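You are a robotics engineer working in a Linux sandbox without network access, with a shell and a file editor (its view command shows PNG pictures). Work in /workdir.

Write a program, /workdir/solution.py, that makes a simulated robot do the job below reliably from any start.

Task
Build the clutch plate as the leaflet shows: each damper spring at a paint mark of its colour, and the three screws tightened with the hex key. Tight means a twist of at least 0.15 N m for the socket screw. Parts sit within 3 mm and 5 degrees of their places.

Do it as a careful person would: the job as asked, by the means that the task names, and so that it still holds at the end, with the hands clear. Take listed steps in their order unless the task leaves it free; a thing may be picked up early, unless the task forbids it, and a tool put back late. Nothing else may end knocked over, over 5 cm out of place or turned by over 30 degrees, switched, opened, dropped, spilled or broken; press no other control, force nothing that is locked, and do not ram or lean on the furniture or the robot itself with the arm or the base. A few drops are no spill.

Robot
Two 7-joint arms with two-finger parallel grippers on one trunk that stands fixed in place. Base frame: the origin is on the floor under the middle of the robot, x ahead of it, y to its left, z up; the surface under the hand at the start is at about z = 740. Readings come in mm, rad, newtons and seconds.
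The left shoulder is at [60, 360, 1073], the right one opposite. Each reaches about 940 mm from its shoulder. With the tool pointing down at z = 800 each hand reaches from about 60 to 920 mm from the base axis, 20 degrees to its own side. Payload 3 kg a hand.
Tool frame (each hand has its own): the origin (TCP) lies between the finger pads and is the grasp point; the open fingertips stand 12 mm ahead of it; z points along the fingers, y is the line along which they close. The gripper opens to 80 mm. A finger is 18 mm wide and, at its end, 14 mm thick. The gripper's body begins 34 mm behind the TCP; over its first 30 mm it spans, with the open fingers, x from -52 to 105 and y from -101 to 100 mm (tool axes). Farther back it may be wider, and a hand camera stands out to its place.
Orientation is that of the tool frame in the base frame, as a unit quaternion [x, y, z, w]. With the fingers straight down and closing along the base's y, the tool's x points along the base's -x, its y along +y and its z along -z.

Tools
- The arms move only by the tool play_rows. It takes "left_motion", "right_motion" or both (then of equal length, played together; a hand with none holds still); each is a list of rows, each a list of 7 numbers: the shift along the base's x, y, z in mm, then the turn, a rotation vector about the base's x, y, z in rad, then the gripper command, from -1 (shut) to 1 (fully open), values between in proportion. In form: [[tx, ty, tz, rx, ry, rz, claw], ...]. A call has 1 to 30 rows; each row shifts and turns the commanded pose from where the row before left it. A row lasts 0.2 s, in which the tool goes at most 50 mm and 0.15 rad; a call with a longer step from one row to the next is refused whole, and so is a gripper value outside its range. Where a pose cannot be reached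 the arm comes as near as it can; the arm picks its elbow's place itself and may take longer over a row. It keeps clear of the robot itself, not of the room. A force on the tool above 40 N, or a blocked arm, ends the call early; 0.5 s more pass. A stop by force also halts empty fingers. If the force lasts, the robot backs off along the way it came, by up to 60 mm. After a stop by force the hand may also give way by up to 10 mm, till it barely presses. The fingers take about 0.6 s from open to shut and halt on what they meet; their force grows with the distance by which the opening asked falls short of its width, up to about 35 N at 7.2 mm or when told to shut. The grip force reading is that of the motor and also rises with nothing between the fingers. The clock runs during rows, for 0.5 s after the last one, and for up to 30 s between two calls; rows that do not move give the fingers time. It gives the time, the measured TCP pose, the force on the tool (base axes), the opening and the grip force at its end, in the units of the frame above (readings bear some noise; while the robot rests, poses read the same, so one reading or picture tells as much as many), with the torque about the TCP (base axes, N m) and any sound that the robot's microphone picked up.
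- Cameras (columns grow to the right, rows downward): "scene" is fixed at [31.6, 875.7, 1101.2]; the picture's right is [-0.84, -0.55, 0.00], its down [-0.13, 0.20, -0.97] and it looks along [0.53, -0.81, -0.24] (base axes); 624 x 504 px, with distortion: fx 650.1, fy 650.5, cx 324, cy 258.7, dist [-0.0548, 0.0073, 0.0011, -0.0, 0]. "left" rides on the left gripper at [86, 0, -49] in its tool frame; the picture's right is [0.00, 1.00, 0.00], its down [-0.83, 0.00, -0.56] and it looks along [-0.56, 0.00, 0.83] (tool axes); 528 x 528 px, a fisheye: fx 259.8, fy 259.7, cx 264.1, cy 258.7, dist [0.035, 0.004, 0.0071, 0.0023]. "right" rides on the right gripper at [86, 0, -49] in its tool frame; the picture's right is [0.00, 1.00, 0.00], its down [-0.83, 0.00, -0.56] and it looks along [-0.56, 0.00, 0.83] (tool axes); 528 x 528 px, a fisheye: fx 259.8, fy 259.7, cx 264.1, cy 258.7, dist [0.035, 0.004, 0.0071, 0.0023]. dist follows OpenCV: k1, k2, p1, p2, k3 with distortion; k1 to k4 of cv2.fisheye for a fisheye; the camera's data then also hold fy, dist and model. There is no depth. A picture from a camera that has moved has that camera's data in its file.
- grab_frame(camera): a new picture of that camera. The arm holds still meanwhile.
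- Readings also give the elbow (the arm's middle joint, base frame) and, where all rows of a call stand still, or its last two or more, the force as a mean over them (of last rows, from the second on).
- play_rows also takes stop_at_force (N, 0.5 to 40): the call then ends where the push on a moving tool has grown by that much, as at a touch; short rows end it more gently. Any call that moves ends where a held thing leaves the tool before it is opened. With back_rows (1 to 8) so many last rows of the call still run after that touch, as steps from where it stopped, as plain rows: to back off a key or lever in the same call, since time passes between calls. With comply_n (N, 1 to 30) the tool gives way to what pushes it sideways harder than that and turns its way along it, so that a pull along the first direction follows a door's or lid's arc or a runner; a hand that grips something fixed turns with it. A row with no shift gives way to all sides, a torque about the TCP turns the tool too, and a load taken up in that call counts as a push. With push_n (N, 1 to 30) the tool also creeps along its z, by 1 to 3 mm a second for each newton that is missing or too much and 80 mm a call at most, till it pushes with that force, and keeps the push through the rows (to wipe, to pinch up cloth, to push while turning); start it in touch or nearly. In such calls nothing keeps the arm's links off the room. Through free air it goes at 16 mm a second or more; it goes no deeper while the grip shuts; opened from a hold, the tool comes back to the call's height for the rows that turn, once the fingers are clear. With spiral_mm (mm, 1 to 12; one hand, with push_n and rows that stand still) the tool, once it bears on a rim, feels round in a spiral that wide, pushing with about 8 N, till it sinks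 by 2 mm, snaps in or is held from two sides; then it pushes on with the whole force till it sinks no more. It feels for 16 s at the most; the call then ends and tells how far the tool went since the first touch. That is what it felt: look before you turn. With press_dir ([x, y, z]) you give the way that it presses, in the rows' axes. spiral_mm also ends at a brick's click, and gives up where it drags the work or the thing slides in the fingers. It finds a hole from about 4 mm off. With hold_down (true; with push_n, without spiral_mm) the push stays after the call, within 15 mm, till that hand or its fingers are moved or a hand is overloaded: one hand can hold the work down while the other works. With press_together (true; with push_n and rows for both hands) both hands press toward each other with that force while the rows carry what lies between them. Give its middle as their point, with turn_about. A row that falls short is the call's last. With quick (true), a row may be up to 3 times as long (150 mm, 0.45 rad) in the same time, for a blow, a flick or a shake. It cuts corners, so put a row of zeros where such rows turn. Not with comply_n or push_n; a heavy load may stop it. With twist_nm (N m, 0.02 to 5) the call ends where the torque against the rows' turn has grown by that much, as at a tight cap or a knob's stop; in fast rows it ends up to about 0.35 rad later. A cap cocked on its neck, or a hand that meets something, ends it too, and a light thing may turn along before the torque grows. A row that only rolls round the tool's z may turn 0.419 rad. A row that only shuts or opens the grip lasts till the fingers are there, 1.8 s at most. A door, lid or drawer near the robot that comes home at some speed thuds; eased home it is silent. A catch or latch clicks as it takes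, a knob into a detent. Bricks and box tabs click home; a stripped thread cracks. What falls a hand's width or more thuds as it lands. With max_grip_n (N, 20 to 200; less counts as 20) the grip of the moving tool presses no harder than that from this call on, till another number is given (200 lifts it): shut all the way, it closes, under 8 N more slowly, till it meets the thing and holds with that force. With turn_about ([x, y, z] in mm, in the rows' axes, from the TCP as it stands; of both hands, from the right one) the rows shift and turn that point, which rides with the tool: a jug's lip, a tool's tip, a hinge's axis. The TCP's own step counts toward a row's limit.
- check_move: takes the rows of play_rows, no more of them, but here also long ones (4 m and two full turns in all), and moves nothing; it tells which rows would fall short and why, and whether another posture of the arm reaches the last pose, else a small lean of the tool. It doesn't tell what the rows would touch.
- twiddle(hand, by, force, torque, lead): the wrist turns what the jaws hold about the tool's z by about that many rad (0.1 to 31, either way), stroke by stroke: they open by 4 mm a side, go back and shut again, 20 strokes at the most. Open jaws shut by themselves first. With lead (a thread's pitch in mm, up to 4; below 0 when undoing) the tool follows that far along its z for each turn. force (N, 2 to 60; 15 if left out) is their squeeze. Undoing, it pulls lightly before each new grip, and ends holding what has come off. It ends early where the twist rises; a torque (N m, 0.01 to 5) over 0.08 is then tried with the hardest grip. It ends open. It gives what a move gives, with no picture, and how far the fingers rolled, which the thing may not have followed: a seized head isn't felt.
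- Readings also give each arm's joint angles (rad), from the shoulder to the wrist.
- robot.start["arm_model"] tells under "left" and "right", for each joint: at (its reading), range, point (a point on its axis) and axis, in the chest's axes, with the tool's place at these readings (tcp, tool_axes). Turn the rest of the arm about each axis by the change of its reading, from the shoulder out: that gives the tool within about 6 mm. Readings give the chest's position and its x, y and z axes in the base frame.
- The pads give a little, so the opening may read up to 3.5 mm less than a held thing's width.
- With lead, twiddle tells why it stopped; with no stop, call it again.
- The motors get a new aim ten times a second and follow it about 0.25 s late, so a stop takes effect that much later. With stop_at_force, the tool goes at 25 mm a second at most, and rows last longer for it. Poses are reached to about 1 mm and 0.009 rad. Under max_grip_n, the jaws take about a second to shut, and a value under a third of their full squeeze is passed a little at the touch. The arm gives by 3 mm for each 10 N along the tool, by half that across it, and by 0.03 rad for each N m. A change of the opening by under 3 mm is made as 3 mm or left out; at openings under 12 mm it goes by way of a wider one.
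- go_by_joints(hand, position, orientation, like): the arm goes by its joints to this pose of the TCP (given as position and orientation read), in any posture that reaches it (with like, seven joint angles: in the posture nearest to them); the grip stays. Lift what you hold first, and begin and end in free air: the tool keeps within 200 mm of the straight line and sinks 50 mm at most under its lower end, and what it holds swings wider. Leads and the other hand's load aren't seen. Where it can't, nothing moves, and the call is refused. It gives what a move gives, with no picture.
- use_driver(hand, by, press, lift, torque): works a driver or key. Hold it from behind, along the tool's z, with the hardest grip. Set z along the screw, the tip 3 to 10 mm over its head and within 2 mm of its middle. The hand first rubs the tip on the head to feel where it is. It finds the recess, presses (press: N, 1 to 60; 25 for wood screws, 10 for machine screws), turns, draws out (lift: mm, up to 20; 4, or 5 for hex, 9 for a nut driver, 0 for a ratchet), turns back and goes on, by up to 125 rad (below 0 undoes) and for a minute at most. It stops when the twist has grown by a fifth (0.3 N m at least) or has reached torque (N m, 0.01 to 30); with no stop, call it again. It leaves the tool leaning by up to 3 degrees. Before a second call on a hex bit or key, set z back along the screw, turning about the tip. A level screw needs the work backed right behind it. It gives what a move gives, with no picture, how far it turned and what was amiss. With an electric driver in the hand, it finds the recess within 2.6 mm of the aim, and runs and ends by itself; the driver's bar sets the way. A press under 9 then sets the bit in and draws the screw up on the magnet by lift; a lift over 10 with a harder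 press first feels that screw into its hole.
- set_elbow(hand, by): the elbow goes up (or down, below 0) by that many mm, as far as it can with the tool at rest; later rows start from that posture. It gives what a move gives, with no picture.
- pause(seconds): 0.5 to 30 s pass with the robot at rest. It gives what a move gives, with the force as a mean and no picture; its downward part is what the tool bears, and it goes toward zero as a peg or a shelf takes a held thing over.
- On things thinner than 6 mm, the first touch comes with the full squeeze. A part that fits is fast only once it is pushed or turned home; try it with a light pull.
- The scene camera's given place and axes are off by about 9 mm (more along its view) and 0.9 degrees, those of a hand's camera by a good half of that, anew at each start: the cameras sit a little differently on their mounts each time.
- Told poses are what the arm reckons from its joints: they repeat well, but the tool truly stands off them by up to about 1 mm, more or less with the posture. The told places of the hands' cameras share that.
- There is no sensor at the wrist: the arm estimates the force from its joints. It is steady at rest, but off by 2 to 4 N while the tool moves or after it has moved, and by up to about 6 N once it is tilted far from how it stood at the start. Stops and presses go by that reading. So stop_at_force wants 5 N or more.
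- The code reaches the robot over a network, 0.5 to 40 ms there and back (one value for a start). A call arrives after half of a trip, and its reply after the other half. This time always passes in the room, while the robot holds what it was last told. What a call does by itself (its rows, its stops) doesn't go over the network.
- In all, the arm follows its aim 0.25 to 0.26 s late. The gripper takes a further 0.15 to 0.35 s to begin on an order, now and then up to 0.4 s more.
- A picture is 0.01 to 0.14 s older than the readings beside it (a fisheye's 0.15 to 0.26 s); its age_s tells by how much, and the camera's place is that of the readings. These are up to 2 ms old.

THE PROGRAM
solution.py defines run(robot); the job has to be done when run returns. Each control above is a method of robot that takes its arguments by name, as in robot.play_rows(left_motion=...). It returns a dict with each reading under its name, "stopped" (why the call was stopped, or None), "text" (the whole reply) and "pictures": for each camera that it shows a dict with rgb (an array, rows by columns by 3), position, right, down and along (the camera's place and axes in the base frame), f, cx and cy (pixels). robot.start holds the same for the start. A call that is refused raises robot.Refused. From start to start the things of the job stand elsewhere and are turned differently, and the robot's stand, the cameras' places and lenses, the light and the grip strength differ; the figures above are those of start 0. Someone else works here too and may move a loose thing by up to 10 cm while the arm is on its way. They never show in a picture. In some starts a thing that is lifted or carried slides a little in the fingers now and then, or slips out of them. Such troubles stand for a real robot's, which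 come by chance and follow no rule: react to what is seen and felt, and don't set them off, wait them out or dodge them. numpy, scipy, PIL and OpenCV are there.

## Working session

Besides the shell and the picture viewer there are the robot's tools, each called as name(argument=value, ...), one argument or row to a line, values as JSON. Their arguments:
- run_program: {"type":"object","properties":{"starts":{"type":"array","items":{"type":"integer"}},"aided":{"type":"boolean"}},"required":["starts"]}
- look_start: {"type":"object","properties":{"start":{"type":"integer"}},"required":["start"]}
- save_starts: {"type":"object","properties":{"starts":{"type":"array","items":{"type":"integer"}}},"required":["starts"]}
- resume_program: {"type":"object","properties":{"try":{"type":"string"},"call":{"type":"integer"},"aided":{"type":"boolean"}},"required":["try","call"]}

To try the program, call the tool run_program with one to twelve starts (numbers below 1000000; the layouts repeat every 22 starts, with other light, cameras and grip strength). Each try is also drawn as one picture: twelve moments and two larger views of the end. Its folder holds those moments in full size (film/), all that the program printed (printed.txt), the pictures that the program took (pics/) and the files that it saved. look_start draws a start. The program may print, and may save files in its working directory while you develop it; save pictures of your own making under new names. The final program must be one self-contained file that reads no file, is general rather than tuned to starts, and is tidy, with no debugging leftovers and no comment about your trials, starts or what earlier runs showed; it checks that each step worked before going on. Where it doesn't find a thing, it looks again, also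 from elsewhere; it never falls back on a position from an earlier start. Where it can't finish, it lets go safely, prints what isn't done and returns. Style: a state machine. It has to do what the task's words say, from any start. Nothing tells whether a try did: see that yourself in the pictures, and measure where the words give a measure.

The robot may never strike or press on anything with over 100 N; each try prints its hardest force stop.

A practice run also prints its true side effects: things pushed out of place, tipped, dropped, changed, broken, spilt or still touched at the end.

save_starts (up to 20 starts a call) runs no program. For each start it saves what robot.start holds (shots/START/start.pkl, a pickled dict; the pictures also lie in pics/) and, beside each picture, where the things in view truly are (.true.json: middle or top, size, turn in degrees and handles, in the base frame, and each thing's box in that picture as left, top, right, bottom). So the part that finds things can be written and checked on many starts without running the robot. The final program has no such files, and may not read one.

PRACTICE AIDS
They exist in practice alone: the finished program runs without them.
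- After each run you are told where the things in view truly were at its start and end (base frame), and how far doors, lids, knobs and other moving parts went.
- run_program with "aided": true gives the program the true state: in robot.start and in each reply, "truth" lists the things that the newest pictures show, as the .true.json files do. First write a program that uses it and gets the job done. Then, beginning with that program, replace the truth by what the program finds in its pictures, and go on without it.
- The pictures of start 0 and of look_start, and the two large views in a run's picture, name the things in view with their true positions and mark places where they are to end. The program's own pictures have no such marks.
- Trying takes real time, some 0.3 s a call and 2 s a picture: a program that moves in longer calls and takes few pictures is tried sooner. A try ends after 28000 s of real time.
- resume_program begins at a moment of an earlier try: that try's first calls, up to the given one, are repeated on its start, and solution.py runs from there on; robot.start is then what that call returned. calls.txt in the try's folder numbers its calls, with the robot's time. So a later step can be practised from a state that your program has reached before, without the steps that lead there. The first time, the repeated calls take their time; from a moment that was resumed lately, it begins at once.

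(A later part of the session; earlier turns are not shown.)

```bash
cd /workdir && cat src/c_shapes.py src/d_parts.py src/e_room.py
```

```text
# ---------------------------------------------------------------- the parts' outlines

RED, YELLOW, BLUE, STEEL = (1, -1.3, 0.3), (-0.3, 1.3, -1), (-1, 0, 1), (-1, 0, 1)
SIXTHS = round_the_clock(6) + np.pi / 6
THIRDS = round_the_clock(3) + np.pi / 3
MARK_RADIUS, WINDOW_RADIUS, POST_RADIUS = 85.5, 52.0, 70.0


def turned(outline, angle):
    return carry(frame(turn=angle * Z), np.reshape(outline, (-1, 3))).reshape(-1, 6)


def circle(radius, centre=(0, 0, 0)):
    """Outline points with their outward normals; a negative radius makes a hole."""
    ways = heading(round_the_clock(int(16 + 1.5 * abs(radius))))
    return np.c_[centre + radius * ways, ways]


def oblong(long, wide):
    rows = [(t * long, side * wide / 2, 0, 0, side, 0) for side in (-1, 1) for t in np.linspace(-0.4, 0.4, 8)]
    rows += [(side * long / 2, t * wide, 0, side, 0, 0) for side in (-1, 1) for t in np.linspace(-0.33, 0.33, 6)]
    return np.array(rows)


def window(angle, radius, wide, long):
    """Outline of an oblong hole that lies across the given heading."""
    rows = turned(oblong(long, wide), np.pi / 2) * [1, 1, 1, -1, -1, -1]
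    return turned(rows + [radius, 0, 0, 0, 0, 0], angle)


def paint_mark(angle):
    normals = heading(np.r_[round_the_clock(12) + np.pi / 12, np.repeat([0, np.pi], 5)])
    along = np.r_[np.sign(normals[:12, 1]), np.tile(np.linspace(-0.8, 0.8, 5), 2)]
    return turned(np.c_[MARK_RADIUS * X + 10.3 * along[:, None] * Y + 3.5 * normals, normals], angle)


def hub_rims():
    rim = circle(74)
    notches = [window(angle, 68, 10, 16.5)[np.r_[8:28]] for angle in THIRDS]
    return [rim[np.cos(3 * bearing(rim.T)) > -0.88], *notches, *[window(a, WINDOW_RADIUS, 20.6, 36.6) for a in SIXTHS]]


def cover_rims():
    holes = [circle(-4.3, POST_RADIUS * heading(angle)) for angle in THIRDS]
    return [circle(80), *holes, *[window(a, WINDOW_RADIUS, 16, 37) for a in SIXTHS]]


class Plate:
    """A flat part with a boss (radius, height) in its middle; the origin lies in its top face."""

    contrast, least = 0.02, 0.4

    def __init__(self, rims, thickness, tint, folds, boss=(0, 0)):
        self.rims, self.thickness, self.tint, self.folds, self.boss = np.vstack(rims), thickness, tint, folds, boss
        self.blocks = [self.rims[:, :3], circle(boss[0], boss[1] * Z)[:, :3]]
        self.hull = self.rims[:, :3] - thickness * Z

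    def sharpness(self, strips):
        change = rate(strips) / (strips.mean((1, 2), keepdims=True) + 10)
        return length(change) if self.tint is None else -change @ unit(np.array(self.tint, float))

    def outline(self, eye):
        """The points of the outline that the eye sees, with their outward normals."""
        points, normals = self.rims[:, :3].copy(), self.rims[:, 3:]
        points[dot(normals, eye - points) > 0, 2] -= self.thickness
        sight = unit(eye - points)
        normals = unit(normals * sight[:, 2:] - Z * dot(normals, sight)[:, None])
        seen = np.ones(len(points), bool)
        for level in np.linspace(0.2, 1, 5) * self.boss[1]:
            crossing = points + sight * ((level - points[:, 2]) / sight[:, 2])[:, None]
            seen &= length(crossing[:, :2]) > self.boss[0] + 1.5
        return points[seen], normals[seen]


class Rod:
    """A part made of cylinders (from, to, radius) along its x axis."""

    AROUND = np.roll(heading(round_the_clock(28)), 1, axis=1)

    def __init__(self, *sections):
        self.sections = sections
        self.blocks = [np.vstack([x * X + r * self.AROUND for x in ends]) for *ends, r in sections]
        self.hull = np.vstack(self.blocks)

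    def outline(self, eye):
        rows = []
        for start, end, radius in self.sections:
            for x, outward in ((start, -1), (end, 1)):
                points = x * X + radius * self.AROUND
                sight = unit(eye - points)
                normals = np.cross(np.cross(X, self.AROUND), sight)
                normals *= np.sign(dot(normals, self.AROUND + outward * X))[:, None]
                on_edge = (dot(self.AROUND, sight) > 0) != (outward * sight[:, 0] > 0)
                rows.append(np.c_[points, unit(normals)][on_edge & (length(normals) > 0.5)])
            swing = np.arccos(min(1, radius / length(eye[1:])))
            for way in np.roll(heading(bearing(eye[1:]) + np.array([-swing, swing])), 1, axis=1):
                rows.append([np.r_[x * X + radius * way, way] for x in np.arange(start + 1.5, end - 1, 1.5)])
        points, normals = np.hsplit(np.vstack(rows), 2)
        probes = points + 0.8 * normals
        sight = eye - probes
        seen = np.ones(len(points), bool)
        for start, end, radius in self.sections:
            span = np.sort((np.array([[start], [end]]) - probes[:, 0]) / (sight[:, 0] + 1e-9), axis=0)
            nearest = np.clip(-dot(probes[:, 1:], sight[:, 1:]) / dot(sight[:, 1:], sight[:, 1:]), *span)
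            seen &= length(probes[:, 1:] + nearest[:, None] * sight[:, 1:]) > radius
        return points[seen], normals[seen]


class Painted(Rod):
    """A cylinder of a strong colour."""

    contrast, least, folds = 0.06, 0.56, 2

    def __init__(self, long, wide, tint):
        super().__init__((-long / 2, long / 2, wide / 2))
        self.rims, self.tint = oblong(long, wide), tint

    def sharpness(self, strips):
        return -0.3 * rate(np.clip((hue(strips, self.tint) - 0.25) / 0.35, 0, 1))


STEEL_ON_STEEL = {'hub': Plate(hub_rims(), 0, None, 3, (21.5, 26)), 'cover': Plate(cover_rims(), 0, None, 3, (26, 20))}
MARKS = Plate([paint_mark(a) for a in SIXTHS], 0, (1, 0, -1), 6, (15, 46))
WINDOWS = Plate([window(a, WINDOW_RADIUS, 16, 36.6) for a in SIXTHS], 0, (1, 0, -1), 6, (15, 46))


# ---------------------------------------------------------------- the parts and the leaflet's steps

# rest: height of the origin over what the part lies on. alike: (cost, turn that leaves it the same).
# entry: lift from which it is lowered onto its seat. drop: least lift at which it is let go.
Kind = namedtuple('Kind', 'name shape side rest holds alike entry drop')
# A way to hold a part: the hand's pose in the part's frame, and the jaws before and in the grip.
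Hold = namedtuple('Hold', 'cost pose opening width')
Part = namedtuple('Part', 'kind pose width', defaults=[0])


def spins(count):
    return [(0, frame(turn=angle * Z)) for angle in round_the_clock(count)]


def ring(name, thickness, tint):
    holds = [Hold(0, hand_pose((10.5 - thickness) * Z), 68, 57.1)]
    return Kind(name, Plate([circle(29), circle(-21.5)], thickness, tint, None), 'right', thickness, holds,
                spins(12), 30, 3)


def spring(name, tint):
    """Taken by its ends, a spring lies centred in the jaws; its sides are the second choice."""
    holds = [Hold(abs(offset) / 2, hand_pose((0, offset, 15), np.pi / 2), 48, 34.5) for offset in (0, -3, 3)]
    holds += [Hold(5 + abs(offset) / 6, hand_pose((offset, 0, 9)), 30, 18.5) for offset in (0, -6, 6)]
    alike = [(5 * abs(roll), frame(turn=yaw * Z) @ frame(turn=roll * X))
             for yaw in (0, np.pi) for roll in (0, -0.12, 0.12, -0.24, 0.24)]
    return Kind(name, Painted(34, 19.4, tint), 'left', 10, holds, alike, 18, 5.5)


def boss_holds(height, width):
    return [Hold(0, hand_pose(height * Z, yaw), width + 14, width) for yaw in np.arange(4) * np.pi / 6]


WASHER = ring('friction washer', 3, RED)
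BLUE_RING = ring('preload ring', 2, BLUE)
RED_SPRING, YELLOW_SPRING = spring('red spring', RED), spring('yellow spring', YELLOW)
HUB = Kind('hub', Plate(hub_rims(), 6, STEEL, 3, (21.5, 26)), 'left', 6, boss_holds(22, 43), spins(3), 48, 0)
COVER = Kind('cover', Plate(cover_rims(), 2.5, STEEL, 3, (26, 11.5)), 'right', 2.5, boss_holds(14, 51.9),
             spins(3), 34, 0)


def leaflet(colours):
    """The parts in their order with their seats; colours tells which spring each paint mark asks for."""
    springs = [Part(kind, frame(WINDOW_RADIUS * heading(angle) + 6 * Z, (angle + np.pi / 2) * Z))
               for kind in (RED_SPRING, YELLOW_SPRING) for angle, mark in zip(SIXTHS, colours) if mark is kind]
    return [Part(WASHER, frame(3 * Z)), Part(HUB, frame(9 * Z)), *springs,
            Part(WASHER, frame(12 * Z)), Part(BLUE_RING, frame(14 * Z)), Part(COVER, frame(16.5 * Z))]


# ---------------------------------------------------------------- room to move

DISC_LEVEL, BOARD_LEVEL, TABLE_LEVEL = 778.3, 752.3, 740.3
BOARD = ((-175, -392), (152, 392))
WALL = -615
PEGS = [(-74, y) for y in (-190, -265, -340)]
CUPS = [(-142, y) for y in (-180, -228, -276)]
KEY_STAND = (-144, -350)
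FIXTURES = [((0, 0), 140, 778), ((0, 0), 15, 824), (KEY_STAND, 11, 785),
            *[(POST_RADIUS * heading(angle)[:2], 7, 792) for angle in THIRDS],
            *[(peg, 24, 760) for peg in PEGS], *[(peg, 17, 767) for peg in PEGS], *[(cup, 10, 765) for cup in CUPS]]


def hand_boxes(opening):
    """The hand as boxes in the tool frame: (x from, to, y from, to, z from, to, spacing of points)."""
    gap = opening / 2
    fingers = [(-half, half, *sorted([side * gap, side * (gap + thick)]), *span, 3)
               for side in (-1, 1) for half, thick, span in ((9, 14, (-8, 12)), (11, 28, (-34, -8)))]
    return fingers + [(-34, 34, -103, 103, -100, -33, 9), (-54, 108, -24, 24, -75, -33, 9),
                      (-52, 52, -52, 52, -260, -100, 13)]


@lru_cache(maxsize=None)
def hand_points(opening):
    clouds = []
    for x0, x1, y0, y1, z0, z1, spacing in hand_boxes(opening):
        ticks = [np.linspace(a, b, int((b - a) / step) + 2) for a, b, step in
                 ((x0, x1, spacing), (y0, y1, spacing), (z0, z1, 4 * spacing))]
        clouds.append(np.stack(np.meshgrid(*ticks), -1).reshape(-1, 3))
    return np.vstack(clouds)


class Room:
    """The heights of all that stands on the table, on a grid of 1 mm round the disc."""

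    CORNER, SIZE = np.array([-450, -800]), (1000, 1600)

    def __init__(self, disc):
        self.disc = disc
        self.built, self.loose = [], []

    def at(self, place, level):
        """A place on the board in the base frame."""
        return np.r_[carry(self.disc, np.r_[place, 0])[:2], level]

    def cells(self, points):
        cells = carry(inverse(self.disc), points)[..., :2] - self.CORNER
        return np.clip(cells.round().astype(int), 0, np.array(self.SIZE) - 1)

    def heights(self, margin=0, parts=()):
        """The map with the fixtures, the built and the given parts, all widened by the margin."""
        heights = np.full(self.SIZE, TABLE_LEVEL, np.float32)
        (x0, y0), (x1, y1) = np.array(BOARD) + [[-margin], [margin]] - self.CORNER
        heights[x0:x1, y0:y1] = BOARD_LEVEL
        xs, ys = (np.arange(size) + corner for size, corner in zip(self.SIZE, self.CORNER))
        heights[:, np.abs(ys + 40) < 290 + margin] += np.clip(3 * (xs - 165 + margin), 0, 265)[:, None]
        heights[:, ys < WALL + 10 + margin] = 3000
        blocks = [circle(radius, self.at(place, top))[:, :3] for place, radius, top in FIXTURES]
        blocks += [carry(part.pose, block) for part in (*self.built, *parts) for block in part.kind.shape.blocks]
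        for block in sorted(blocks, key=lambda block: block[:, 2].max()):
            outline = cv2.convexHull(self.cells(block)[:, ::-1].astype(np.int32))
            cv2.fillConvexPoly(heights, outline, block[:, 2].max())
            cv2.polylines(heights, [outline], True, block[:, 2].max(), max(1, 2 * margin))
        return heights

    def settled(self, part, eye):
        """The part moved along the line of sight to where it rests on what lies under it."""
        heights, pose = self.heights(), part.pose
        for _ in range(2):
            under = heights[tuple(self.cells(carry(pose, part.kind.shape.hull)).T)]
            sight = place_of(pose) - eye
            pose = shifted(pose, sight * (np.percentile(under, 70) + part.kind.rest - pose[2, 3]) / sight[2])
        return Part(part.kind, pose)

    def headroom(self, heights, points):
        return (points[:, 2] - heights[tuple(self.cells(points).T)]).min()
```

```bash
cd /workdir && cat src/f_arm.py
```

```text
# ---------------------------------------------------------------- an arm

PARKS = {'left': (430, 480, 1030), 'right': (560, -370, 1130)}
Choice = namedtuple('Choice', 'cost pose hold part', defaults=[None] * 3)
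NO_CHOICE = Choice(np.inf)


def cost_of(choice):
    return choice.cost


class Arm:
    """One arm with its gripper and its camera."""

    def __init__(self, robot, side):
        self.robot, self.side, self.room = robot, side, None
        model, start = robot.start['arm_model'][side], robot.start
        chest = np.array(start['chest axes']).T
        self.pivots = start['chest position'] + np.array(model['point']) @ chest.T
        self.axes = unit(np.array(model['axis']) @ chest.T)
        self.limits, self.zero = np.array(model['range']), np.array(model['at'])
        self.home = frame(start['chest position'] + chest @ model['tcp'],
                          Rotation.from_matrix(chest @ np.array(model['tool_axes']).T).as_rotvec())
        self.mirror = np.array([model['axis'][0][2], 1] * 4)[:7].round()
        self.note(start)
        self.goal, self.opening = self.pose, 80
        self.mount, self.gain = inverse(self.pose) @ told_pose(start['pictures'][side]), 1.0
        self.disc = None  # the disc as this arm sees it
        self.load = None  # the part in the jaws, with its pose in the tool frame

    def note(self, reply):
        self.stopped = reply.get('stopped')
        turn = Rotation.from_quat(reply[self.side + '_orientation']).as_rotvec()
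        self.pose = frame(reply[self.side + '_position'], turn)
        self.joints = np.array(reply[self.side + '_joint angles'])
        self.width = reply[self.side + '_width']

    # ---- kinematics

    def reach(self, joints):
        """The tool's pose at these joint angles."""
        pose = np.eye(4)
        for pivot, axis, angle in zip(self.pivots, self.axes, joints - self.zero):
            pose = pose @ frame(pivot, axis * angle) @ frame(-pivot)
        return pose @ self.home

    def postures(self, pose):
        """Joint angles that give the pose, over the range of the last joint, and how strained each is."""
        x, y, z, p = pose[:3].T
        q7 = np.linspace(*self.limits[6], 230) * self.mirror[6]
        u = np.outer(np.sin(q7), y) - np.outer(np.cos(q7), x)
        v = p - 207 * z - 88 * u - self.pivots[0]
        with np.errstate(invalid='ignore'):
            q4 = 0.467 + np.arccos((dot(v, v) - 326.6 ** 2 - 392.8 ** 2) / (2 * 326.6 * 392.8))
            c4, s4 = np.cos(q4), np.sin(q4)
            along = 384 + 316 * c4 + 82.5 * s4
            q6 = np.arctan2(dot(v, u), v @ z) - np.arccos(along / np.hypot(dot(v, u), v @ z))
        a5 = np.outer(np.cos(q6), z) + np.sin(q6)[:, None] * u
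        e5 = (v - along[:, None] * a5) / (82.5 * c4 - 82.5 - 316 * s4)[:, None]
        a4, a6 = np.cross(a5, e5), np.cross(u, z)
        a3 = c4[:, None] * a5 - s4[:, None] * e5
        lean = np.where(dot(np.cross(Z, a3), a4) < 0, -1, 1)
        q1 = np.arctan2(lean * a3[:, 1], lean * a3[:, 0])
        q2 = lean * np.arccos(np.clip(a3[:, 2], -1, 1))
        a2 = heading(q1 + np.pi / 2)
        q3 = np.arctan2(dot(np.cross(a2, a4), a3), dot(a2, a4))
        q5 = np.arctan2(dot(np.cross(a4, a6), a5), dot(a4, a6))
        joints = np.c_[q1, q2, q3, q4, q5, q6, q7] * self.mirror
        slack = np.minimum(np.minimum(joints - self.limits[:, 0], self.limits[:, 1] - joints).min(1), q4 - 0.65)
        elbow = self.pivots[0] + 316 * a3 + 82.5 * np.cross(a4, a3)
        gap = elbow[:, 1] - self.room.at((0, WALL), 0)[1]
        strain = q3 ** 2 + q5 ** 2 + 0.03 / np.maximum(slack, 0.01) + (np.maximum(200 - gap, 0) / 40) ** 2
        usable = (slack > 0.04) & (gap > 150) & (np.abs(q3) < 1.6) & (np.abs(q5) < 1.6)
        return joints, np.where(usable, strain, np.inf)

    def points(self, opening, loaded=True):
        """The hand and its load as points in the tool frame."""
        points = hand_points(round(opening))
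        if loaded and self.load:
            points = np.vstack([points, carry(self.load.pose, self.load.kind.shape.hull)])
        return points

    def choose(self, options, opening, parts=(), margins=(8, 4, 2, 1), loaded=False):
        """The cheapest of the choices that the arm reaches and where the hand has room."""
        maps = [self.room.heights(margin, parts) for margin in margins]
        points, best = self.points(opening, loaded), NO_CHOICE
        for choice in sorted(options, key=cost_of):
            if choice.cost >= best.cost:
                break
            cost = choice.cost + max(self.postures(shifted(choice.pose, lift * Z))[1].min() for lift in (0, 45))
            for heights, crowding in zip(maps, (0, 0.4, 1.5, 4)):
                if cost + crowding < best.cost and self.room.headroom(heights, carry(choice.pose, points)) > 0.2:
                    best = choice._replace(cost=cost + crowding)
        return best

    # ---- motion

    def play(self, rows, **options):
        for first in range(0, len(rows), 30):
            motion = [[*map(float, row), self.opening / 40 - 1] for row in rows[first:first + 30]]
            self.note(self.robot.play_rows(**{self.side + '_motion': motion}, **options))
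            if self.stopped:
                self.goal = self.pose
                return False
        return True

    def slide(self, pose, step=30.0, **options):
        """Move in a straight line. Tells whether the move ran to its end."""
        change = np.r_[place_of(pose) - place_of(self.goal), rotation_of(pose @ inverse(self.goal))]
        count = int(np.ceil(max(length(change[:3]) / step, length(change[3:]) / 0.14, 1)))
        self.goal = pose
        return self.play([change / count] * count, **options)

    def glide(self, pose, step=30.0):
        """Move in a straight line through free air."""
        if not self.slide(pose, step) or length(place_of(self.pose) - place_of(pose)) > 5:
            raise Trouble(f'the {self.side} arm did not get to its place')

    def feel(self, pose, force=7.0, step=3.0):
        """Move gently till the hand meets something. Returns the way that was left to go."""
        self.slide(pose, step, stop_at_force=force)
        return length(place_of(self.pose) - place_of(pose))

    def lift(self, height, step=15.0):
        self.glide(shifted(self.goal, height * Z), step)

    def grip(self, opening):
        if opening != self.opening:
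            self.opening = opening
            self.play([np.zeros(6)])

    def travel(self, pose):
        """Go to a pose by the joints, as low as the things on the way allow."""
        heights = self.room.heights(18, self.room.loose)
        points = self.points(max(self.opening, self.width))
        for level in range(780, 1200, 20):
            start, end = raised(self.goal, level), raised(pose, level)
            (starts, early), (ends, late) = self.postures(start), self.postures(end)
            early += length(starts - self.joints) ** 2
            if np.isinf(late.min()) or (level > self.goal[2, 3] and not np.isfinite(early).any()):
                continue
            first = starts[np.nanargmin(early)] if level > self.goal[2, 3] else self.joints
            path = np.linspace(first, ends[late.argmin()], 16)
            if all(self.room.headroom(heights, carry(self.reach(joints), points)) > 14 for joints in path):
                break
        else:
            raise Trouble(f'the {self.side} arm has no free way')
        if level > self.goal[2, 3] + 1:
            self.glide(start)
        turn = Rotation.from_matrix(end[:3, :3]).as_quat()
        self.note(self.robot.go_by_joints(hand=self.side, position=place_of(end).tolist(),
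                                          orientation=turn.tolist(), like=path[-1].tolist()))
        self.goal = self.pose if self.stopped else end
        if self.stopped:
            raise Trouble(f'the {self.side} arm met something on its way')
        if level > pose[2, 3]:
            self.glide(pose, 20)

    def park(self):
        self.travel(hand_pose(PARKS[self.side]))

    # ---- sight

    def look(self):
        self.note(self.robot.pause(seconds=0.5))
        picture = self.robot.grab_frame(camera=self.side)['pictures'][self.side]
        return View(picture, self.pose @ self.mount, self.gain)

    def look_at(self, point, height, yaw=0.0, insist=0.3):
        """Take a picture from nearly straight above a point."""
        options = []
        for turn in wrapped(round_the_clock(12)):
            eye = point + height * (Z - 0.2 * heading(yaw + turn))
            for pitch, roll, _ in [0 * Z, *0.2 * heading(round_the_clock(8)), *0.4 * heading(round_the_clock(8))]:
                pose = hand_pose(eye, yaw + turn, pitch, roll) @ frame(-place_of(self.mount))
                cost = insist * abs(turn) + 6 * np.hypot(pitch, roll)
                options += [Choice(cost + lift / 25, shifted(pose, lift * Z)) for lift in (0, 50)]
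        pose = self.choose(options, max(self.opening, self.width), self.room.loose, (20,), loaded=True).pose
        if pose is None:
            raise Trouble(f'the {self.side} camera cannot be brought there')
        self.travel(pose)
        return self.look()
```

```bash
cd /workdir && cat src/h_job.py; cat dev/mk.sh dev/z_debug.py
```

```text
# ---------------------------------------------------------------- the job

LOOKOUTS = {'left': [(-50, 310), (60, 400), (-120, 420), (0, 0), (-120, 150), (-70, -200)],
            'right': [(-50, -270), (60, -340), (-120, -380), (0, 0), (-120, -100), (-70, 200)]}


class Job:
    """The state machine. Each state is a method that returns the next one."""

    def __init__(self, robot):
        self.robot, self.room = robot, None
        self.arms = {side: Arm(robot, side) for side in ('left', 'right')}
        self.arm, self.parked = None, set()
        self.todo, self.target, self.setbacks = [], None, 0

    def use(self, side):
        """Work with this arm, the other being out of the way."""
        for other in self.arms.keys() - self.parked - {side}:
            self.arms[other].park()
        self.arm, self.parked = self.arms[side], self.arms.keys() - {side}
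        return self.arm

    # ---- getting ready

    def find_disc(self):
        left = self.arms['left']
        views = [View(picture, told_pose(picture)) for picture in map(self.robot.start['pictures'].get, self.arms)]
        for place in ((520, 200, 1080), (680, 150, 1080), None):
            found = [item for view in views for item in spot(view, WINDOWS, (600, 0, DISC_LEVEL), 260, 3)]
            score, pose = max(found, key=lambda item: item[0], default=(0, None))
            if score > 0.55:
                break
            if place is None:
                raise Trouble('the clutch disc is not in sight')
            left.glide(hand_pose(place))
            views = [left.look()]
        self.room = Room(frame(place_of(pose), wrapped(rotation_of(pose)[2], np.pi / 3) * Z))
        for arm in self.arms.values():
            arm.room = self.room
        return self.calibrate

    def calibrate(self):
        """Learn where each camera truly sits, and read the paint marks."""
        for side in ('left', 'right'):
            if self.arms[side].disc is not None:
                continue
            arm, views, tools = self.use(side), [], []
            for yaw, aside in ((-1.2, 0), (0, 80), (0, -80), (1.2, 0)):
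                views.append(arm.look_at(self.room.at((0, aside), DISC_LEVEL), 180 + 15 * self.setbacks, yaw, 2))
                tools.append(arm.pose)
            arm.mount, disc = calibrate(views, tools, arm.mount, self.room.disc)
            bare_steel = np.vstack([radius * heading(round_the_clock(60)) for radius in (32, 72)])
            arm.gain = 100 / np.median([view.colours_at(carry(disc, bare_steel)) for view in views], (0, 1))
            marks = np.median([view.colours_at(carry(disc, MARK_RADIUS * heading(SIXTHS))) for view in views], 0)
            colours = [RED_SPRING if hue(c, RED) > hue(c, YELLOW) else YELLOW_SPRING for c in marks * arm.gain]
            if colours.count(RED_SPRING) != 3:
                raise Trouble('the paint marks cannot be read')
            arm.disc = self.room.disc = disc
            self.todo = leaflet(colours)
        return self.next_step

    def next_step(self):
        self.setbacks = 0
        return self.find if self.todo else self.finish

    # ---- finding and taking a part

    def note_parts(self, view, centre, half):
        """Bring the room's loose parts up to date within a square."""
        room = self.room
        room.loose = [part for part in room.loose if np.abs(place_of(part.pose) - centre)[:2].max() > half]
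        for kind in {step.kind.name: step.kind for step in self.todo if step.kind.side == self.arm.side}.values():
            sighted = spot(view, kind.shape, np.r_[centre[:2], centre[2] + kind.rest], half)
            parts = [room.settled(Part(kind, pose), view.eye) for _, pose in sighted]
            parts = [part for part in parts if not any(built.kind is kind and apart(built.pose, part.pose) < 20
                                                       for built in room.built)]
            room.loose += parts[:sum(step.kind is kind for step in self.todo)]

    def grasp(self, part):
        """The easiest grasp of a part that also lets the hand put it in."""
        kind, best = part.kind, NO_CHOICE
        others = [other for other in self.room.loose if apart(other.pose, part.pose) > 9]
        for hold in kind.holds:
            if hold.cost < best.cost:
                cost = hold.cost + self.release(Part(kind, inverse(hold.pose), hold.width)).cost
                options = [Choice(cost + extra, part.pose @ turn @ hold.pose, hold, part) for extra, turn in kind.alike]
                best = min(best, self.arm.choose(options, hold.opening, others), key=cost_of)
        return best

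    def release(self, load):
        """The easiest pose from which a load can be let go on its seat."""
        kind, seat = load.kind, self.arm.disc @ self.todo[0].pose
        options = [Choice(cost + extra / 4, shifted(seat, (kind.drop + extra) * Z) @ turn @ inverse(load.pose))
                   for cost, turn in kind.alike for extra in (0, 2, 6)]
        return self.arm.choose(options, load.width + 4, margins=(1,))

    def take_aim(self, parts):
        """Settle on the easiest grasp of any of these parts."""
        self.target = min(map(self.grasp, parts), key=cost_of, default=NO_CHOICE)
        if self.target is NO_CHOICE:
            raise Trouble(f'no {self.todo[0].kind.name} can be grasped there')
        return self.target

    def find(self):
        kind = self.todo[0].kind
        arm = self.use(kind.side)
        for place in LOOKOUTS[kind.side]:
            centre = self.room.at(place, BOARD_LEVEL)
            self.note_parts(arm.look_at(centre, 300), centre, 210)
            with suppress(Trouble):
                self.take_aim([part for part in self.room.loose if part.kind is kind])
                return self.pick
        raise Trouble(f'no {kind.name} is within reach')

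    def pick(self):
        arm, room, (kind, pose, _) = self.arm, self.room, self.target.part
        top = arm.look_at(place_of(pose), 150, bearing(-self.target.pose[:3, 0]))
        self.note_parts(top, place_of(pose) - kind.rest * Z, 50)
        near = [part for part in room.loose if part.kind is kind and apart(part.pose, pose) < 18]
        grasp = self.take_aim([Part(kind, fit([top], kind.shape, part.pose, [4, 4, 0, 0, 0, 10])[0]) for part in near])
        arm.grip(grasp.hold.opening)
        arm.travel(shifted(grasp.pose, 32 * Z))
        grasp = self.take_aim([Part(kind, self.pose_from_two(kind, grasp.part.pose, top, arm.look()))])
        self.close_on(grasp)
        arm.lift(30)
        self.check_load(arm.look())
        return self.place

    def close_on(self, grasp):
        arm, (kind, pose, _), hold = self.arm, grasp.part, grasp.hold
        arm.grip(hold.opening)
        if length(rotation_of(grasp.pose @ inverse(arm.goal))) > 0.5:
            arm.travel(shifted(grasp.pose, 32 * Z))
        arm.glide(shifted(grasp.pose, 22 * Z))
        if arm.feel(grasp.pose, 9, 5) > 2.5:
            raise Trouble(f'the fingers met something on their way to the {kind.name}')
        arm.grip(0)
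        held = inverse(arm.pose) @ grasp.pose @ inverse(hold.pose)
        held[1, 3] = 0
        if isinstance(kind.shape, Rod):
            held[:3, :3] = hold.pose[:3, :3].T
        arm.load = Part(kind, held, hold.width)
        self.room.loose = [part for part in self.room.loose if apart(part.pose, pose) > 9]
        self.check_grip()

    def pose_from_two(self, kind, pose, top, side):
        """A part's pose from a view from above and one from the side."""
        starts = [pose]
        play = [2, 2, 2, 2, 2, 4]
        if isinstance(kind.shape, Rod):
            sight = place_of(pose) - top.eye
            starts = [shifted(pose, sight * (level - pose[2, 3]) / sight[2]) @ frame(turn=pitch * Y) for level, pitch in
                      ((pose[2, 3], 0), (BOARD_LEVEL + 10, 0), (TABLE_LEVEL + 10, 0), (757, 0.35), (757, -0.35))]
            play = [3, 3, 3, 0, 10, 10]
        pose, _ = max((fit([top, side], kind.shape, start, play) for start in starts), key=lambda result: result[1])
        if fit([side], kind.shape, pose, [0.3, 0.3, 0, 0, 0, 0], (3,))[1] < 0.25:
            raise Trouble(f'the {kind.name} is not where it was seen')
        if length(pose[2, :2]) < 0.15:
            pose = frame(place_of(pose), bearing(pose[:3, 0]) * Z)
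        return pose

    def check_grip(self):
        arm = self.arm
        if abs(arm.width - arm.load.width) > 2.5:
            raise Trouble(f'the {arm.load.kind.name} is not rightly in the jaws')

    def check_load(self, view):
        """See that the part is still in the jaws, and follow it if it has slid."""
        arm, kind = self.arm, self.arm.load.kind
        self.check_grip()
        pose, share = fit([view], kind.shape, arm.pose @ arm.load.pose, [2, 2, 2, 3, 3, 3])

    # ---- putting a part in

    def place(self):
        arm, kind = self.arm, self.arm.load.kind
        release = self.release(arm.load).pose
        if release is None:
            raise Trouble(f'the {kind.name} cannot be put in as it is held')
        arm.travel(shifted(release, kind.entry * Z))
        view = arm.look()
        self.check_load(view)
        disc, _ = fit([view], MARKS, arm.disc, [1, 1, 0, 0, 0, 0], (3, 2))
        release = shifted(release, place_of(disc) - place_of(arm.disc))
        height = kind.entry
        for offset in SEARCH:
            aim = release @ frame(offset)
            arm.glide(shifted(aim, height * Z))
            left = arm.feel(shifted(aim, -0.5 * Z))
            if left < 2.5:
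                break
            height = left + 3
            arm.lift(4)
        else:
            raise Trouble(f'the {kind.name} does not go in')
        arm.grip(arm.load.width + 6)
        arm.load = None
        arm.lift(35)
        return self.check

    def check(self):
        arm, (kind, seat, _) = self.arm, self.todo[0]
        view = arm.look_at(place_of(arm.disc @ seat), 130, bearing(-arm.goal[:3, 0]))
        disc, _ = fit([view], MARKS, arm.disc, [1, 1, 0, 0, 0, 1], (3, 2))
        pose, share = fit([view], STEEL_ON_STEEL.get(kind.name, kind.shape), disc @ seat, [1, 1, 2, 2, 2, 2])
        self.room.built.append(Part(kind, arm.disc @ seat))
        self.todo.pop(0)
        return self.next_step

    # ---- trouble and the end

    def recover(self, trouble):
        self.setbacks += 1
        if self.setbacks > 4:
            return self.give_up
        if any(arm.disc is None for arm in self.arms.values()):
            return self.calibrate if self.room else self.give_up
        if self.arm.load and self.arm.width > 5:
            return self.give_up
        self.arm.load = None
        self.arm.lift(30)
        return self.find

    def give_up(self):
        print('Not done:', ', '.join(step.kind.name for step in self.todo))

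    def finish(self):
        self.arm.park()


SEARCH = [0 * X, *0.8 * heading(round_the_clock(4) + np.pi / 2), *1.5 * heading(round_the_clock(8))]


def run(robot):
    job = Job(robot)
    state = job.find_disc
    while state:
        try:
            state = state()
        except (Trouble, robot.Refused) as trouble:
            state = job.recover(trouble)
#!/bin/bash
# mk.sh [extra python]
cd /workdir; cat src/[a-z]_*.py dev/z_debug.py > solution.py; echo "$1" >> solution.py; python3 -c "import solution"


# ======== dev only
import pickle, time, traceback, os
np.set_printoptions(precision=1, suppress=True, linewidth=250)
_D = dict(t=0.0, calls=0, looks=[], log=None, job=None, truth=None, n=0)
def _log(*a):
    if _D['log'] is None: _D['log'] = open('log.txt', 'a')
    print(f"{_D['calls']:4d} {_D['t']:6.1f}", *a, file=_D['log'], flush=True)
def _name(shape):
    for k, v in globals().items():
        if v is shape and k.isupper(): return k
        if isinstance(v, Kind) and v.shape is shape: return v.name
    return 'shape'
class _Robot:
    def __init__(s, r): s.r = r; s.start = r.start; s.Refused = r.Refused
    def __getattr__(s, n):
        f = getattr(s.r, n)
        def g(**k):
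            _D['calls'] += 1
            try: r = f(**k)
            except s.Refused as e: _log('REFUSED', n, e); raise
            _D['t'] = r.get('clock', _D['t']); _D['reply'] = r if 'clock' in r else _D.get('reply')
            if 'truth' in r and n == 'grab_frame': _D['truth'] = r['truth']
            extra = [l for l in r['text'].split('\n') if not l.startswith(('left_', 'right_', 'chest', 'clock', 'stopped', 'left joints', 'right joints', 'stops so far')) and n != 'grab_frame']
            if r.get('stopped') or extra: _log('   !', n, str(r.get('stopped'))[:90], str(extra)[:300])
            return r
        return g
_fit = fit
def fit(views, shape, pose, play, *a, **k):
    p, q = _fit(views, shape, pose, play, *a, **k); d = inverse(pose) @ p
    _log('   fit', _name(shape), [getattr(v, 'n', -1) for v in views], f'q={q:.2f}', place_of(p), 'd', place_of(p) - place_of(pose), 'deg', np.degrees(rotation_of(d)))
    _D['looks'].append(('fit', _name(shape), [getattr(v, 'n', -1) for v in views], pose, p, q))
    return p, q
_spot = spot
def spot(view, shape, *a, **k):
    r = _spot(view, shape, *a, **k); _log('   spot', _name(shape), [(round(float(s), 2), place_of(p)[:2].round().tolist()) for s, p in r[:6]]); return r
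def _wrap(cls, name, after):
    f = getattr(cls, name)
    def g(self, *a, **k):
        r = f(self, *a, **k); after(self, r, *a, **k); return r
    setattr(cls, name, g)
def _looked(arm, v):
    v.n = _D['calls']; _D['looks'].append(('look', v.n, arm.side, arm.pose, arm.mount, arm.gain, arm.disc, arm.load and (arm.load.kind.name, arm.load.pose), _D['truth']))
    tr = ''
    if arm.load and _D['truth']:
        T = [t for t in _D['truth'] if t['name'].split()[-1] == arm.load.kind.name.split()[-1]]
        if T:
            t = min(T, key=lambda t: length(t['centre'] - place_of(arm.pose))); tr = f"truth-load {t['centre'] - place_of(arm.pose @ arm.load.pose)} y{t['yaw']} t{t['tilt']}"
    _log('  look', arm.side, place_of(arm.pose), 'w', arm.width, tr)
_wrap(Arm, 'look', _looked)
_wrap(Arm, 'travel', lambda a, r, p, *x, **k: _log('  travel', a.side, place_of(p), 'yaw', round(np.degrees(bearing(-p[:3, 0]))), 'tilt', round(np.degrees(np.arccos(-p[2, 2] * 0.999999))), a.joints))
_wrap(Arm, 'feel', lambda a, r, p, *x, **k: _log('  feel', place_of(p), 'off', place_of(a.pose) - place_of(p), 'F', _D['reply'][a.side + '_ft_force'], 'w', a.width))
_wrap(Arm, 'grip', lambda a, r, w: _log('  grip', a.side, round(w, 1), '->', a.width))
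def _dump():
    j = _D['job']
    pickle.dump(_D['looks'], open('looks.pkl', 'wb'))
def _state(j):
    P = lambda L: [(p.kind.name, p.pose, p.width) for p in L]
    return dict(room=j.room and (j.room.disc, P(j.room.built), P(j.room.loose)), todo=P(j.todo), parked=set(j.parked), side=j.arm and j.arm.side,
                arms={s: (a.mount, a.gain, a.disc, a.opening, a.goal, a.load and P([a.load])) for s, a in j.arms.items()},
                extra={k: v for k, v in vars(j).items() if k not in ('robot', 'room', 'todo', 'parked', 'arm', 'arms', 'target') and not callable(v)})
def _restore(j, d):
    K = {v.name: v for v in globals().values() if isinstance(v, Kind)}; P = lambda L: [Part(K[n], p, w) for n, p, w in L]
    j.room = Room(d['room'][0]); j.room.built, j.room.loose = P(d['room'][1]), P(d['room'][2]); j.todo = P(d['todo']); j.parked = d['parked']; j.arm = j.arms[d['side']]
    vars(j).update(d['extra'])
    for s, a in j.arms.items():
        a.mount, a.gain, a.disc, a.opening, a.goal, l = d['arms'][s]; a.load = l and P(l)[0]; a.room = j.room
def run(robot):
    t0 = time.time(); states = {}; trouble_count = []
    robot = _Robot(robot)
    if RESUME:
        d = pickle.load(open(f'/workdir/runs/{RESUME[0]}/states.pkl', 'rb')); now = robot.start; robot.start = d['start']
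        job = Job(robot); _restore(job, d[RESUME[1]]); state = getattr(job, d[RESUME[1]]['state']); _D['calls'] = RESUME[1]
        for a in job.arms.values(): a.note(now if 'clock' in now else d[RESUME[1]]['reply'])
    else:
        job = Job(robot); state = job.find_disc
    states['start'] = {k: v for k, v in robot.start.items()}
    _D['job'] = job
    try:
        while state:
            state = HOOK(job, state)
            if not state: break
            _log('STATE', state.__name__, job.todo[0].kind.name if job.todo else '', len(job.todo))
            states[_D['calls']] = dict(_state(job), state=state.__name__, reply={k: v for k, v in (_D.get('reply') or {}).items() if k != 'pictures'})
            try: state = state()
            except (Trouble, robot.Refused) as trouble:
                _log('TROUBLE', trouble); trouble_count.append(f"{_D['calls']}:{str(trouble)[:50]}"); state = job.recover(trouble)
            _dump(); pickle.dump(states, open('states.pkl', 'wb'))
    except Exception:
        _log(traceback.format_exc()); print('CRASH', traceback.format_exc()[-300:])
    _dump(); print(f"t={_D['t']:.0f} real={time.time() - t0:.0f}", trouble_count[:6])
RESUME = None
def HOOK(job, state): return state
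```

```bash
cd /workdir; cat dev/fake.py dev/sm.py dev/rp.py dev/lib.py dev/truth.py; ls runs | head -80; nproc
```

```text
"""offline planning check with a kinematic fake robot"""
from lib import *
from truth import things
def setup(k):
    st=pickle.load(open(f'../shots/{k}/start.pkl','rb')); C,T=things(k)
    class R:
        start=st; Refused=KeyError; log=[]
        def reply(s):
            r={'stopped':None}
            for h,a in job.arms.items():
                r.update({h+'_position':place_of(s.p[h]),h+'_orientation':Rotation.from_matrix(s.p[h][:3,:3]).as_quat(),h+'_joint angles':s.q[h],h+'_width':a.opening if not a.load else a.load.width})
            return r
        def play_rows(s,**k):
            for h in job.arms:
                if h+'_motion' in k:
                    for row in k[h+'_motion']:
                        p=place_of(s.p[h])+row[:3]; s.p[h]=frame(turn=row[3:6])@s.p[h]; s.p[h][:3,3]=p
                    q,c=job.arms[h].postures(s.p[h]); c=c+length(q-s.q[h])**2
                    if np.isfinite(c).any(): s.q[h]=q[np.nanargmin(c)]
                    else: s.log.append(('unreach',h,place_of(s.p[h]).round()))
            return s.reply()
        def go_by_joints(s,hand,position,orientation,like):
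            s.p[hand]=frame(position,Rotation.from_quat(orientation).as_rotvec()); s.q[hand]=np.array(like); s.level=position[2]; return s.reply()
        def pause(s,**k): return s.reply()
        def grab_frame(s,camera): return st
    r=R(); job=Job(r); r.p={h:a.pose for h,a in job.arms.items()}; r.q={h:a.joints for h,a in job.arms.items()}
    job.room=Room(frame([*C,778.3]))
    for a in job.arms.values(): a.room=job.room; a.disc=job.room.disc
    job.todo=leaflet([RED_SPRING,YELLOW_SPRING]*3)
    K={'red damper':RED_SPRING,'yellow damper':YELLOW_SPRING,'hub':HUB,'cover':COVER,'washer':WASHER,'preload':BLUE_RING}
    for t in T:
        for n,kind in K.items():
            if n in t['name']:
                c=np.array(t['centre'],float); c[2]=c[2]+.3 if 'damper ' in n+' ' and 'spring' in t['name'] else t['foot_top_z'][0]+kind.rest+.3
                job.room.loose.append(Part(kind,frame(c,np.radians(t['yaw']+(0 if 'spring' in t['name'] else 90))*Z)))
    return job,r,C,T
tilt=lambda p:round(np.degrees(np.arccos(-p[2,2]*.999999)))
if __name__=='__main__':
  for k in map(int,sys.argv[1:]):
    job,r,C,T=setup(k); out=f'{k}'; t0=time.time()
    try:
        for side in('left','right'):
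            arm=job.use(side)
            for yaw,aside in ((-1.2,0),(0,80),(0,-80),(1.2,0)): arm.look_at(job.room.at((0,aside),DISC_LEVEL),180,yaw,2)
        while job.todo:
            kind=job.todo[0].kind; arm=job.use(kind.side); out+=' | '+kind.name[:4]
            arm.look_at(job.room.at(LOOKOUTS[kind.side][0],752),300)
            ch=[(job.grasp(p),p) for p in job.room.loose if p.kind is kind]
            if not ch: out+=' none'; job.todo.pop(0); continue
            (c,g,hold,_),p=min(ch,key=lambda c:c[0][0]); out+=f' {c:.1f}'
            arm.grip(hold.opening); arm.look_at(place_of(p.pose),150,bearing(-g[:3,0])); arm.travel(shifted(g,32*Z)); arm.glide(g)
            job.room.loose=[o for o in job.room.loose if o is not p]; arm.load=Part(kind,inverse(hold.pose),hold.width); arm.grip(0); arm.lift(30)
            rel=job.release(arm.load).pose; arm.travel(shifted(rel,kind.entry*Z)); out+=f' L{r.level:.0f}'+(f' t{tilt(g)},{tilt(rel)}' if tilt(g)+tilt(rel) else ''); arm.glide(rel); arm.load=None; arm.grip(hold.width+6); arm.lift(35)
            job.room.built.append(Part(kind,arm.disc@job.todo.pop(0).pose))
    except Exception as e: out+=f' EXC {e!r}'
    print(out,r.log[:2],round(time.time()-t0))
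import sys,re
for run in sys.argv[2:]:
    L=open(f'/workdir/runs/{run}/log.txt').read().split('\n'); print('==',run); cur=None
    for l in L:
        m=re.search(r'STATE (\w+) (.*) \d+$',l)
        if m:
            st,kind=m.groups()
            if st=='place':
                if cur and sys.argv[1] in cur: print(re.sub(' +',' ',cur).replace('[ ','['))
                cur=f'{l[:4]} {kind[:6]}'
        elif cur and st=='place' and 'feel' in l: cur+=' '+re.search(r'off (\[.*?\])',l).group(1)
        elif cur and st=='place' and 'look' in l: cur+=' w'+l.split(' w ')[1][:4]
        elif cur and st=='place' and 'fit MARKS' in l: cur+=' M'+re.search(r' d (\[.*?\])',l).group(1)[:10]
        elif cur and st=='check' and 'fit' in l and 'MARKS' not in l: cur+=' => '+re.search(r'q=\S+',l).group(0)+l.split(' d ')[1]
    if cur and sys.argv[1] in cur: print(re.sub(' +',' ',cur).replace('[ ','['))
from lib import *
from u import load
def looks(run):
    L=pickle.load(open(f'/workdir/runs/{run}/looks.pkl','rb')); return {x[1]:x for x in L if x[0]=='look'}
def view(run,n,cache={}):
    if run not in cache: cache[run]=looks(run)
    _,n,side,tool,mount,gain,disc,ld,truth=cache[run][n]
    v=View(load(sorted((f for f in glob.glob(f'/workdir/runs/{run}/pics/*.png') if not f.split('/')[-1].startswith('000')),key=lambda f:int(f.split('/')[-1].split('_')[0]))[sorted(cache[run]).index(n)]),tool@mount,gain); v.tool,v.disc,v.load,v.truth,v.side=tool,disc,ld,truth,side
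    return v
def small(im,w): return cv2.resize(im,(w,w*im.shape[0]//im.shape[1]),interpolation=cv2.INTER_AREA)
def film(run,i=-1): return np.array(__import__('PIL.Image').Image.open(sorted(glob.glob(f'/workdir/runs/{run}/film/*'))[i]).convert('RGB'))
import sys,pickle,glob,json,time
src=''.join(open(f).read() for f in sorted(glob.glob('/workdir/src/[a-z]_*.py')))
open('/workdir/dev/_sol.py','w').write(src)
from _sol import *
import _sol as S
from u import save,tile,label,gam,up
np.set_printoptions(precision=2,suppress=True,linewidth=200)
def rec(path):
    r=pickle.load(open(f'/workdir/runs/{path}.pkl','rb')); h=list(r['pictures'])[0]; s=r['state']
    return r['pictures'][h],(frame(s[h+'_position'],Rotation.from_quat(s[h+'_orientation']).as_rotvec()) if h!='scene' else None),r
def overlay(view,sets,centre=None,half=100,f=3,g=0.7):
    if centre is None: x0=y0=0; im=view.rgb
    else:
        u,v=np.round(view.project(np.array(centre,float))).astype(int); x0,y0=u-half,v-half
        im=np.pad(view.rgb,((300,300),(300,300),(0,0)))[y0+300:y0+300+2*half,x0+300:x0+300+2*half]
    im=gam(up(np.clip(im,0,255).astype(np.uint8),f),g)
    for pts,col in zip(sets,[(0,255,0),(255,0,255),(0,255,255),(255,255,255)]*9):
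        for q in (view.project(pts)-[x0,y0]+0.5)*f-0.5:
            x,y=np.round(q).astype(int)
            if 0<=x<im.shape[1]-1 and 0<=y<im.shape[0]-1: im[y:y+2,x:x+2]=col
    return im
def outl(view,shape,pose): return carry(pose,shape.outline(carry(inverse(pose),view.eye))[0])
from u import *
def things(k):
    T={}
    for f in glob.glob(f'/workdir/shots/{k}/pics/*.true.json'):
        t=json.load(open(f)); t=t if isinstance(t,list) else t.get('things',t)
        for x in t: T[(x['name'],tuple(x['centre']))]=x
    T=list(T.values())
    b=[x for x in T if 'board' in x['name']]; d=[x for x in T if 'disc' in x['name']]
    C=np.array(d[0]['centre'][:2]) if d else np.array([x for x in T if 'key' in x['name']][0]['centre'][:2])+[144,350]
    return C,T
if __name__=='__main__':
  for k in range(24):
    C,T=things(k)
    f=lambda n:' '.join(f"({x['centre'][0]-C[0]:.0f},{x['centre'][1]-C[1]:.0f},{x['centre'][2]:.0f} y{x['yaw']:.0f} t{x['tilt']})" for x in T if n in x['name'])
    print(k,C,'screws',f('screw'),'| hub',f('hub'),'| cover',f('cover'))
003_start1
004_start0
005_start0
006_start0
007_start0
008_start0
009_start0
010_start0
011_start1
011_start10
011_start11
011_start13
011_start14
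011_start19
011_start2
011_start5
011_start6
011_start7
011_start8
011_start9
012_start0
012_start1
012_start14
012_start16
012_start19
012_start2
012_start21
012_start7
2
```

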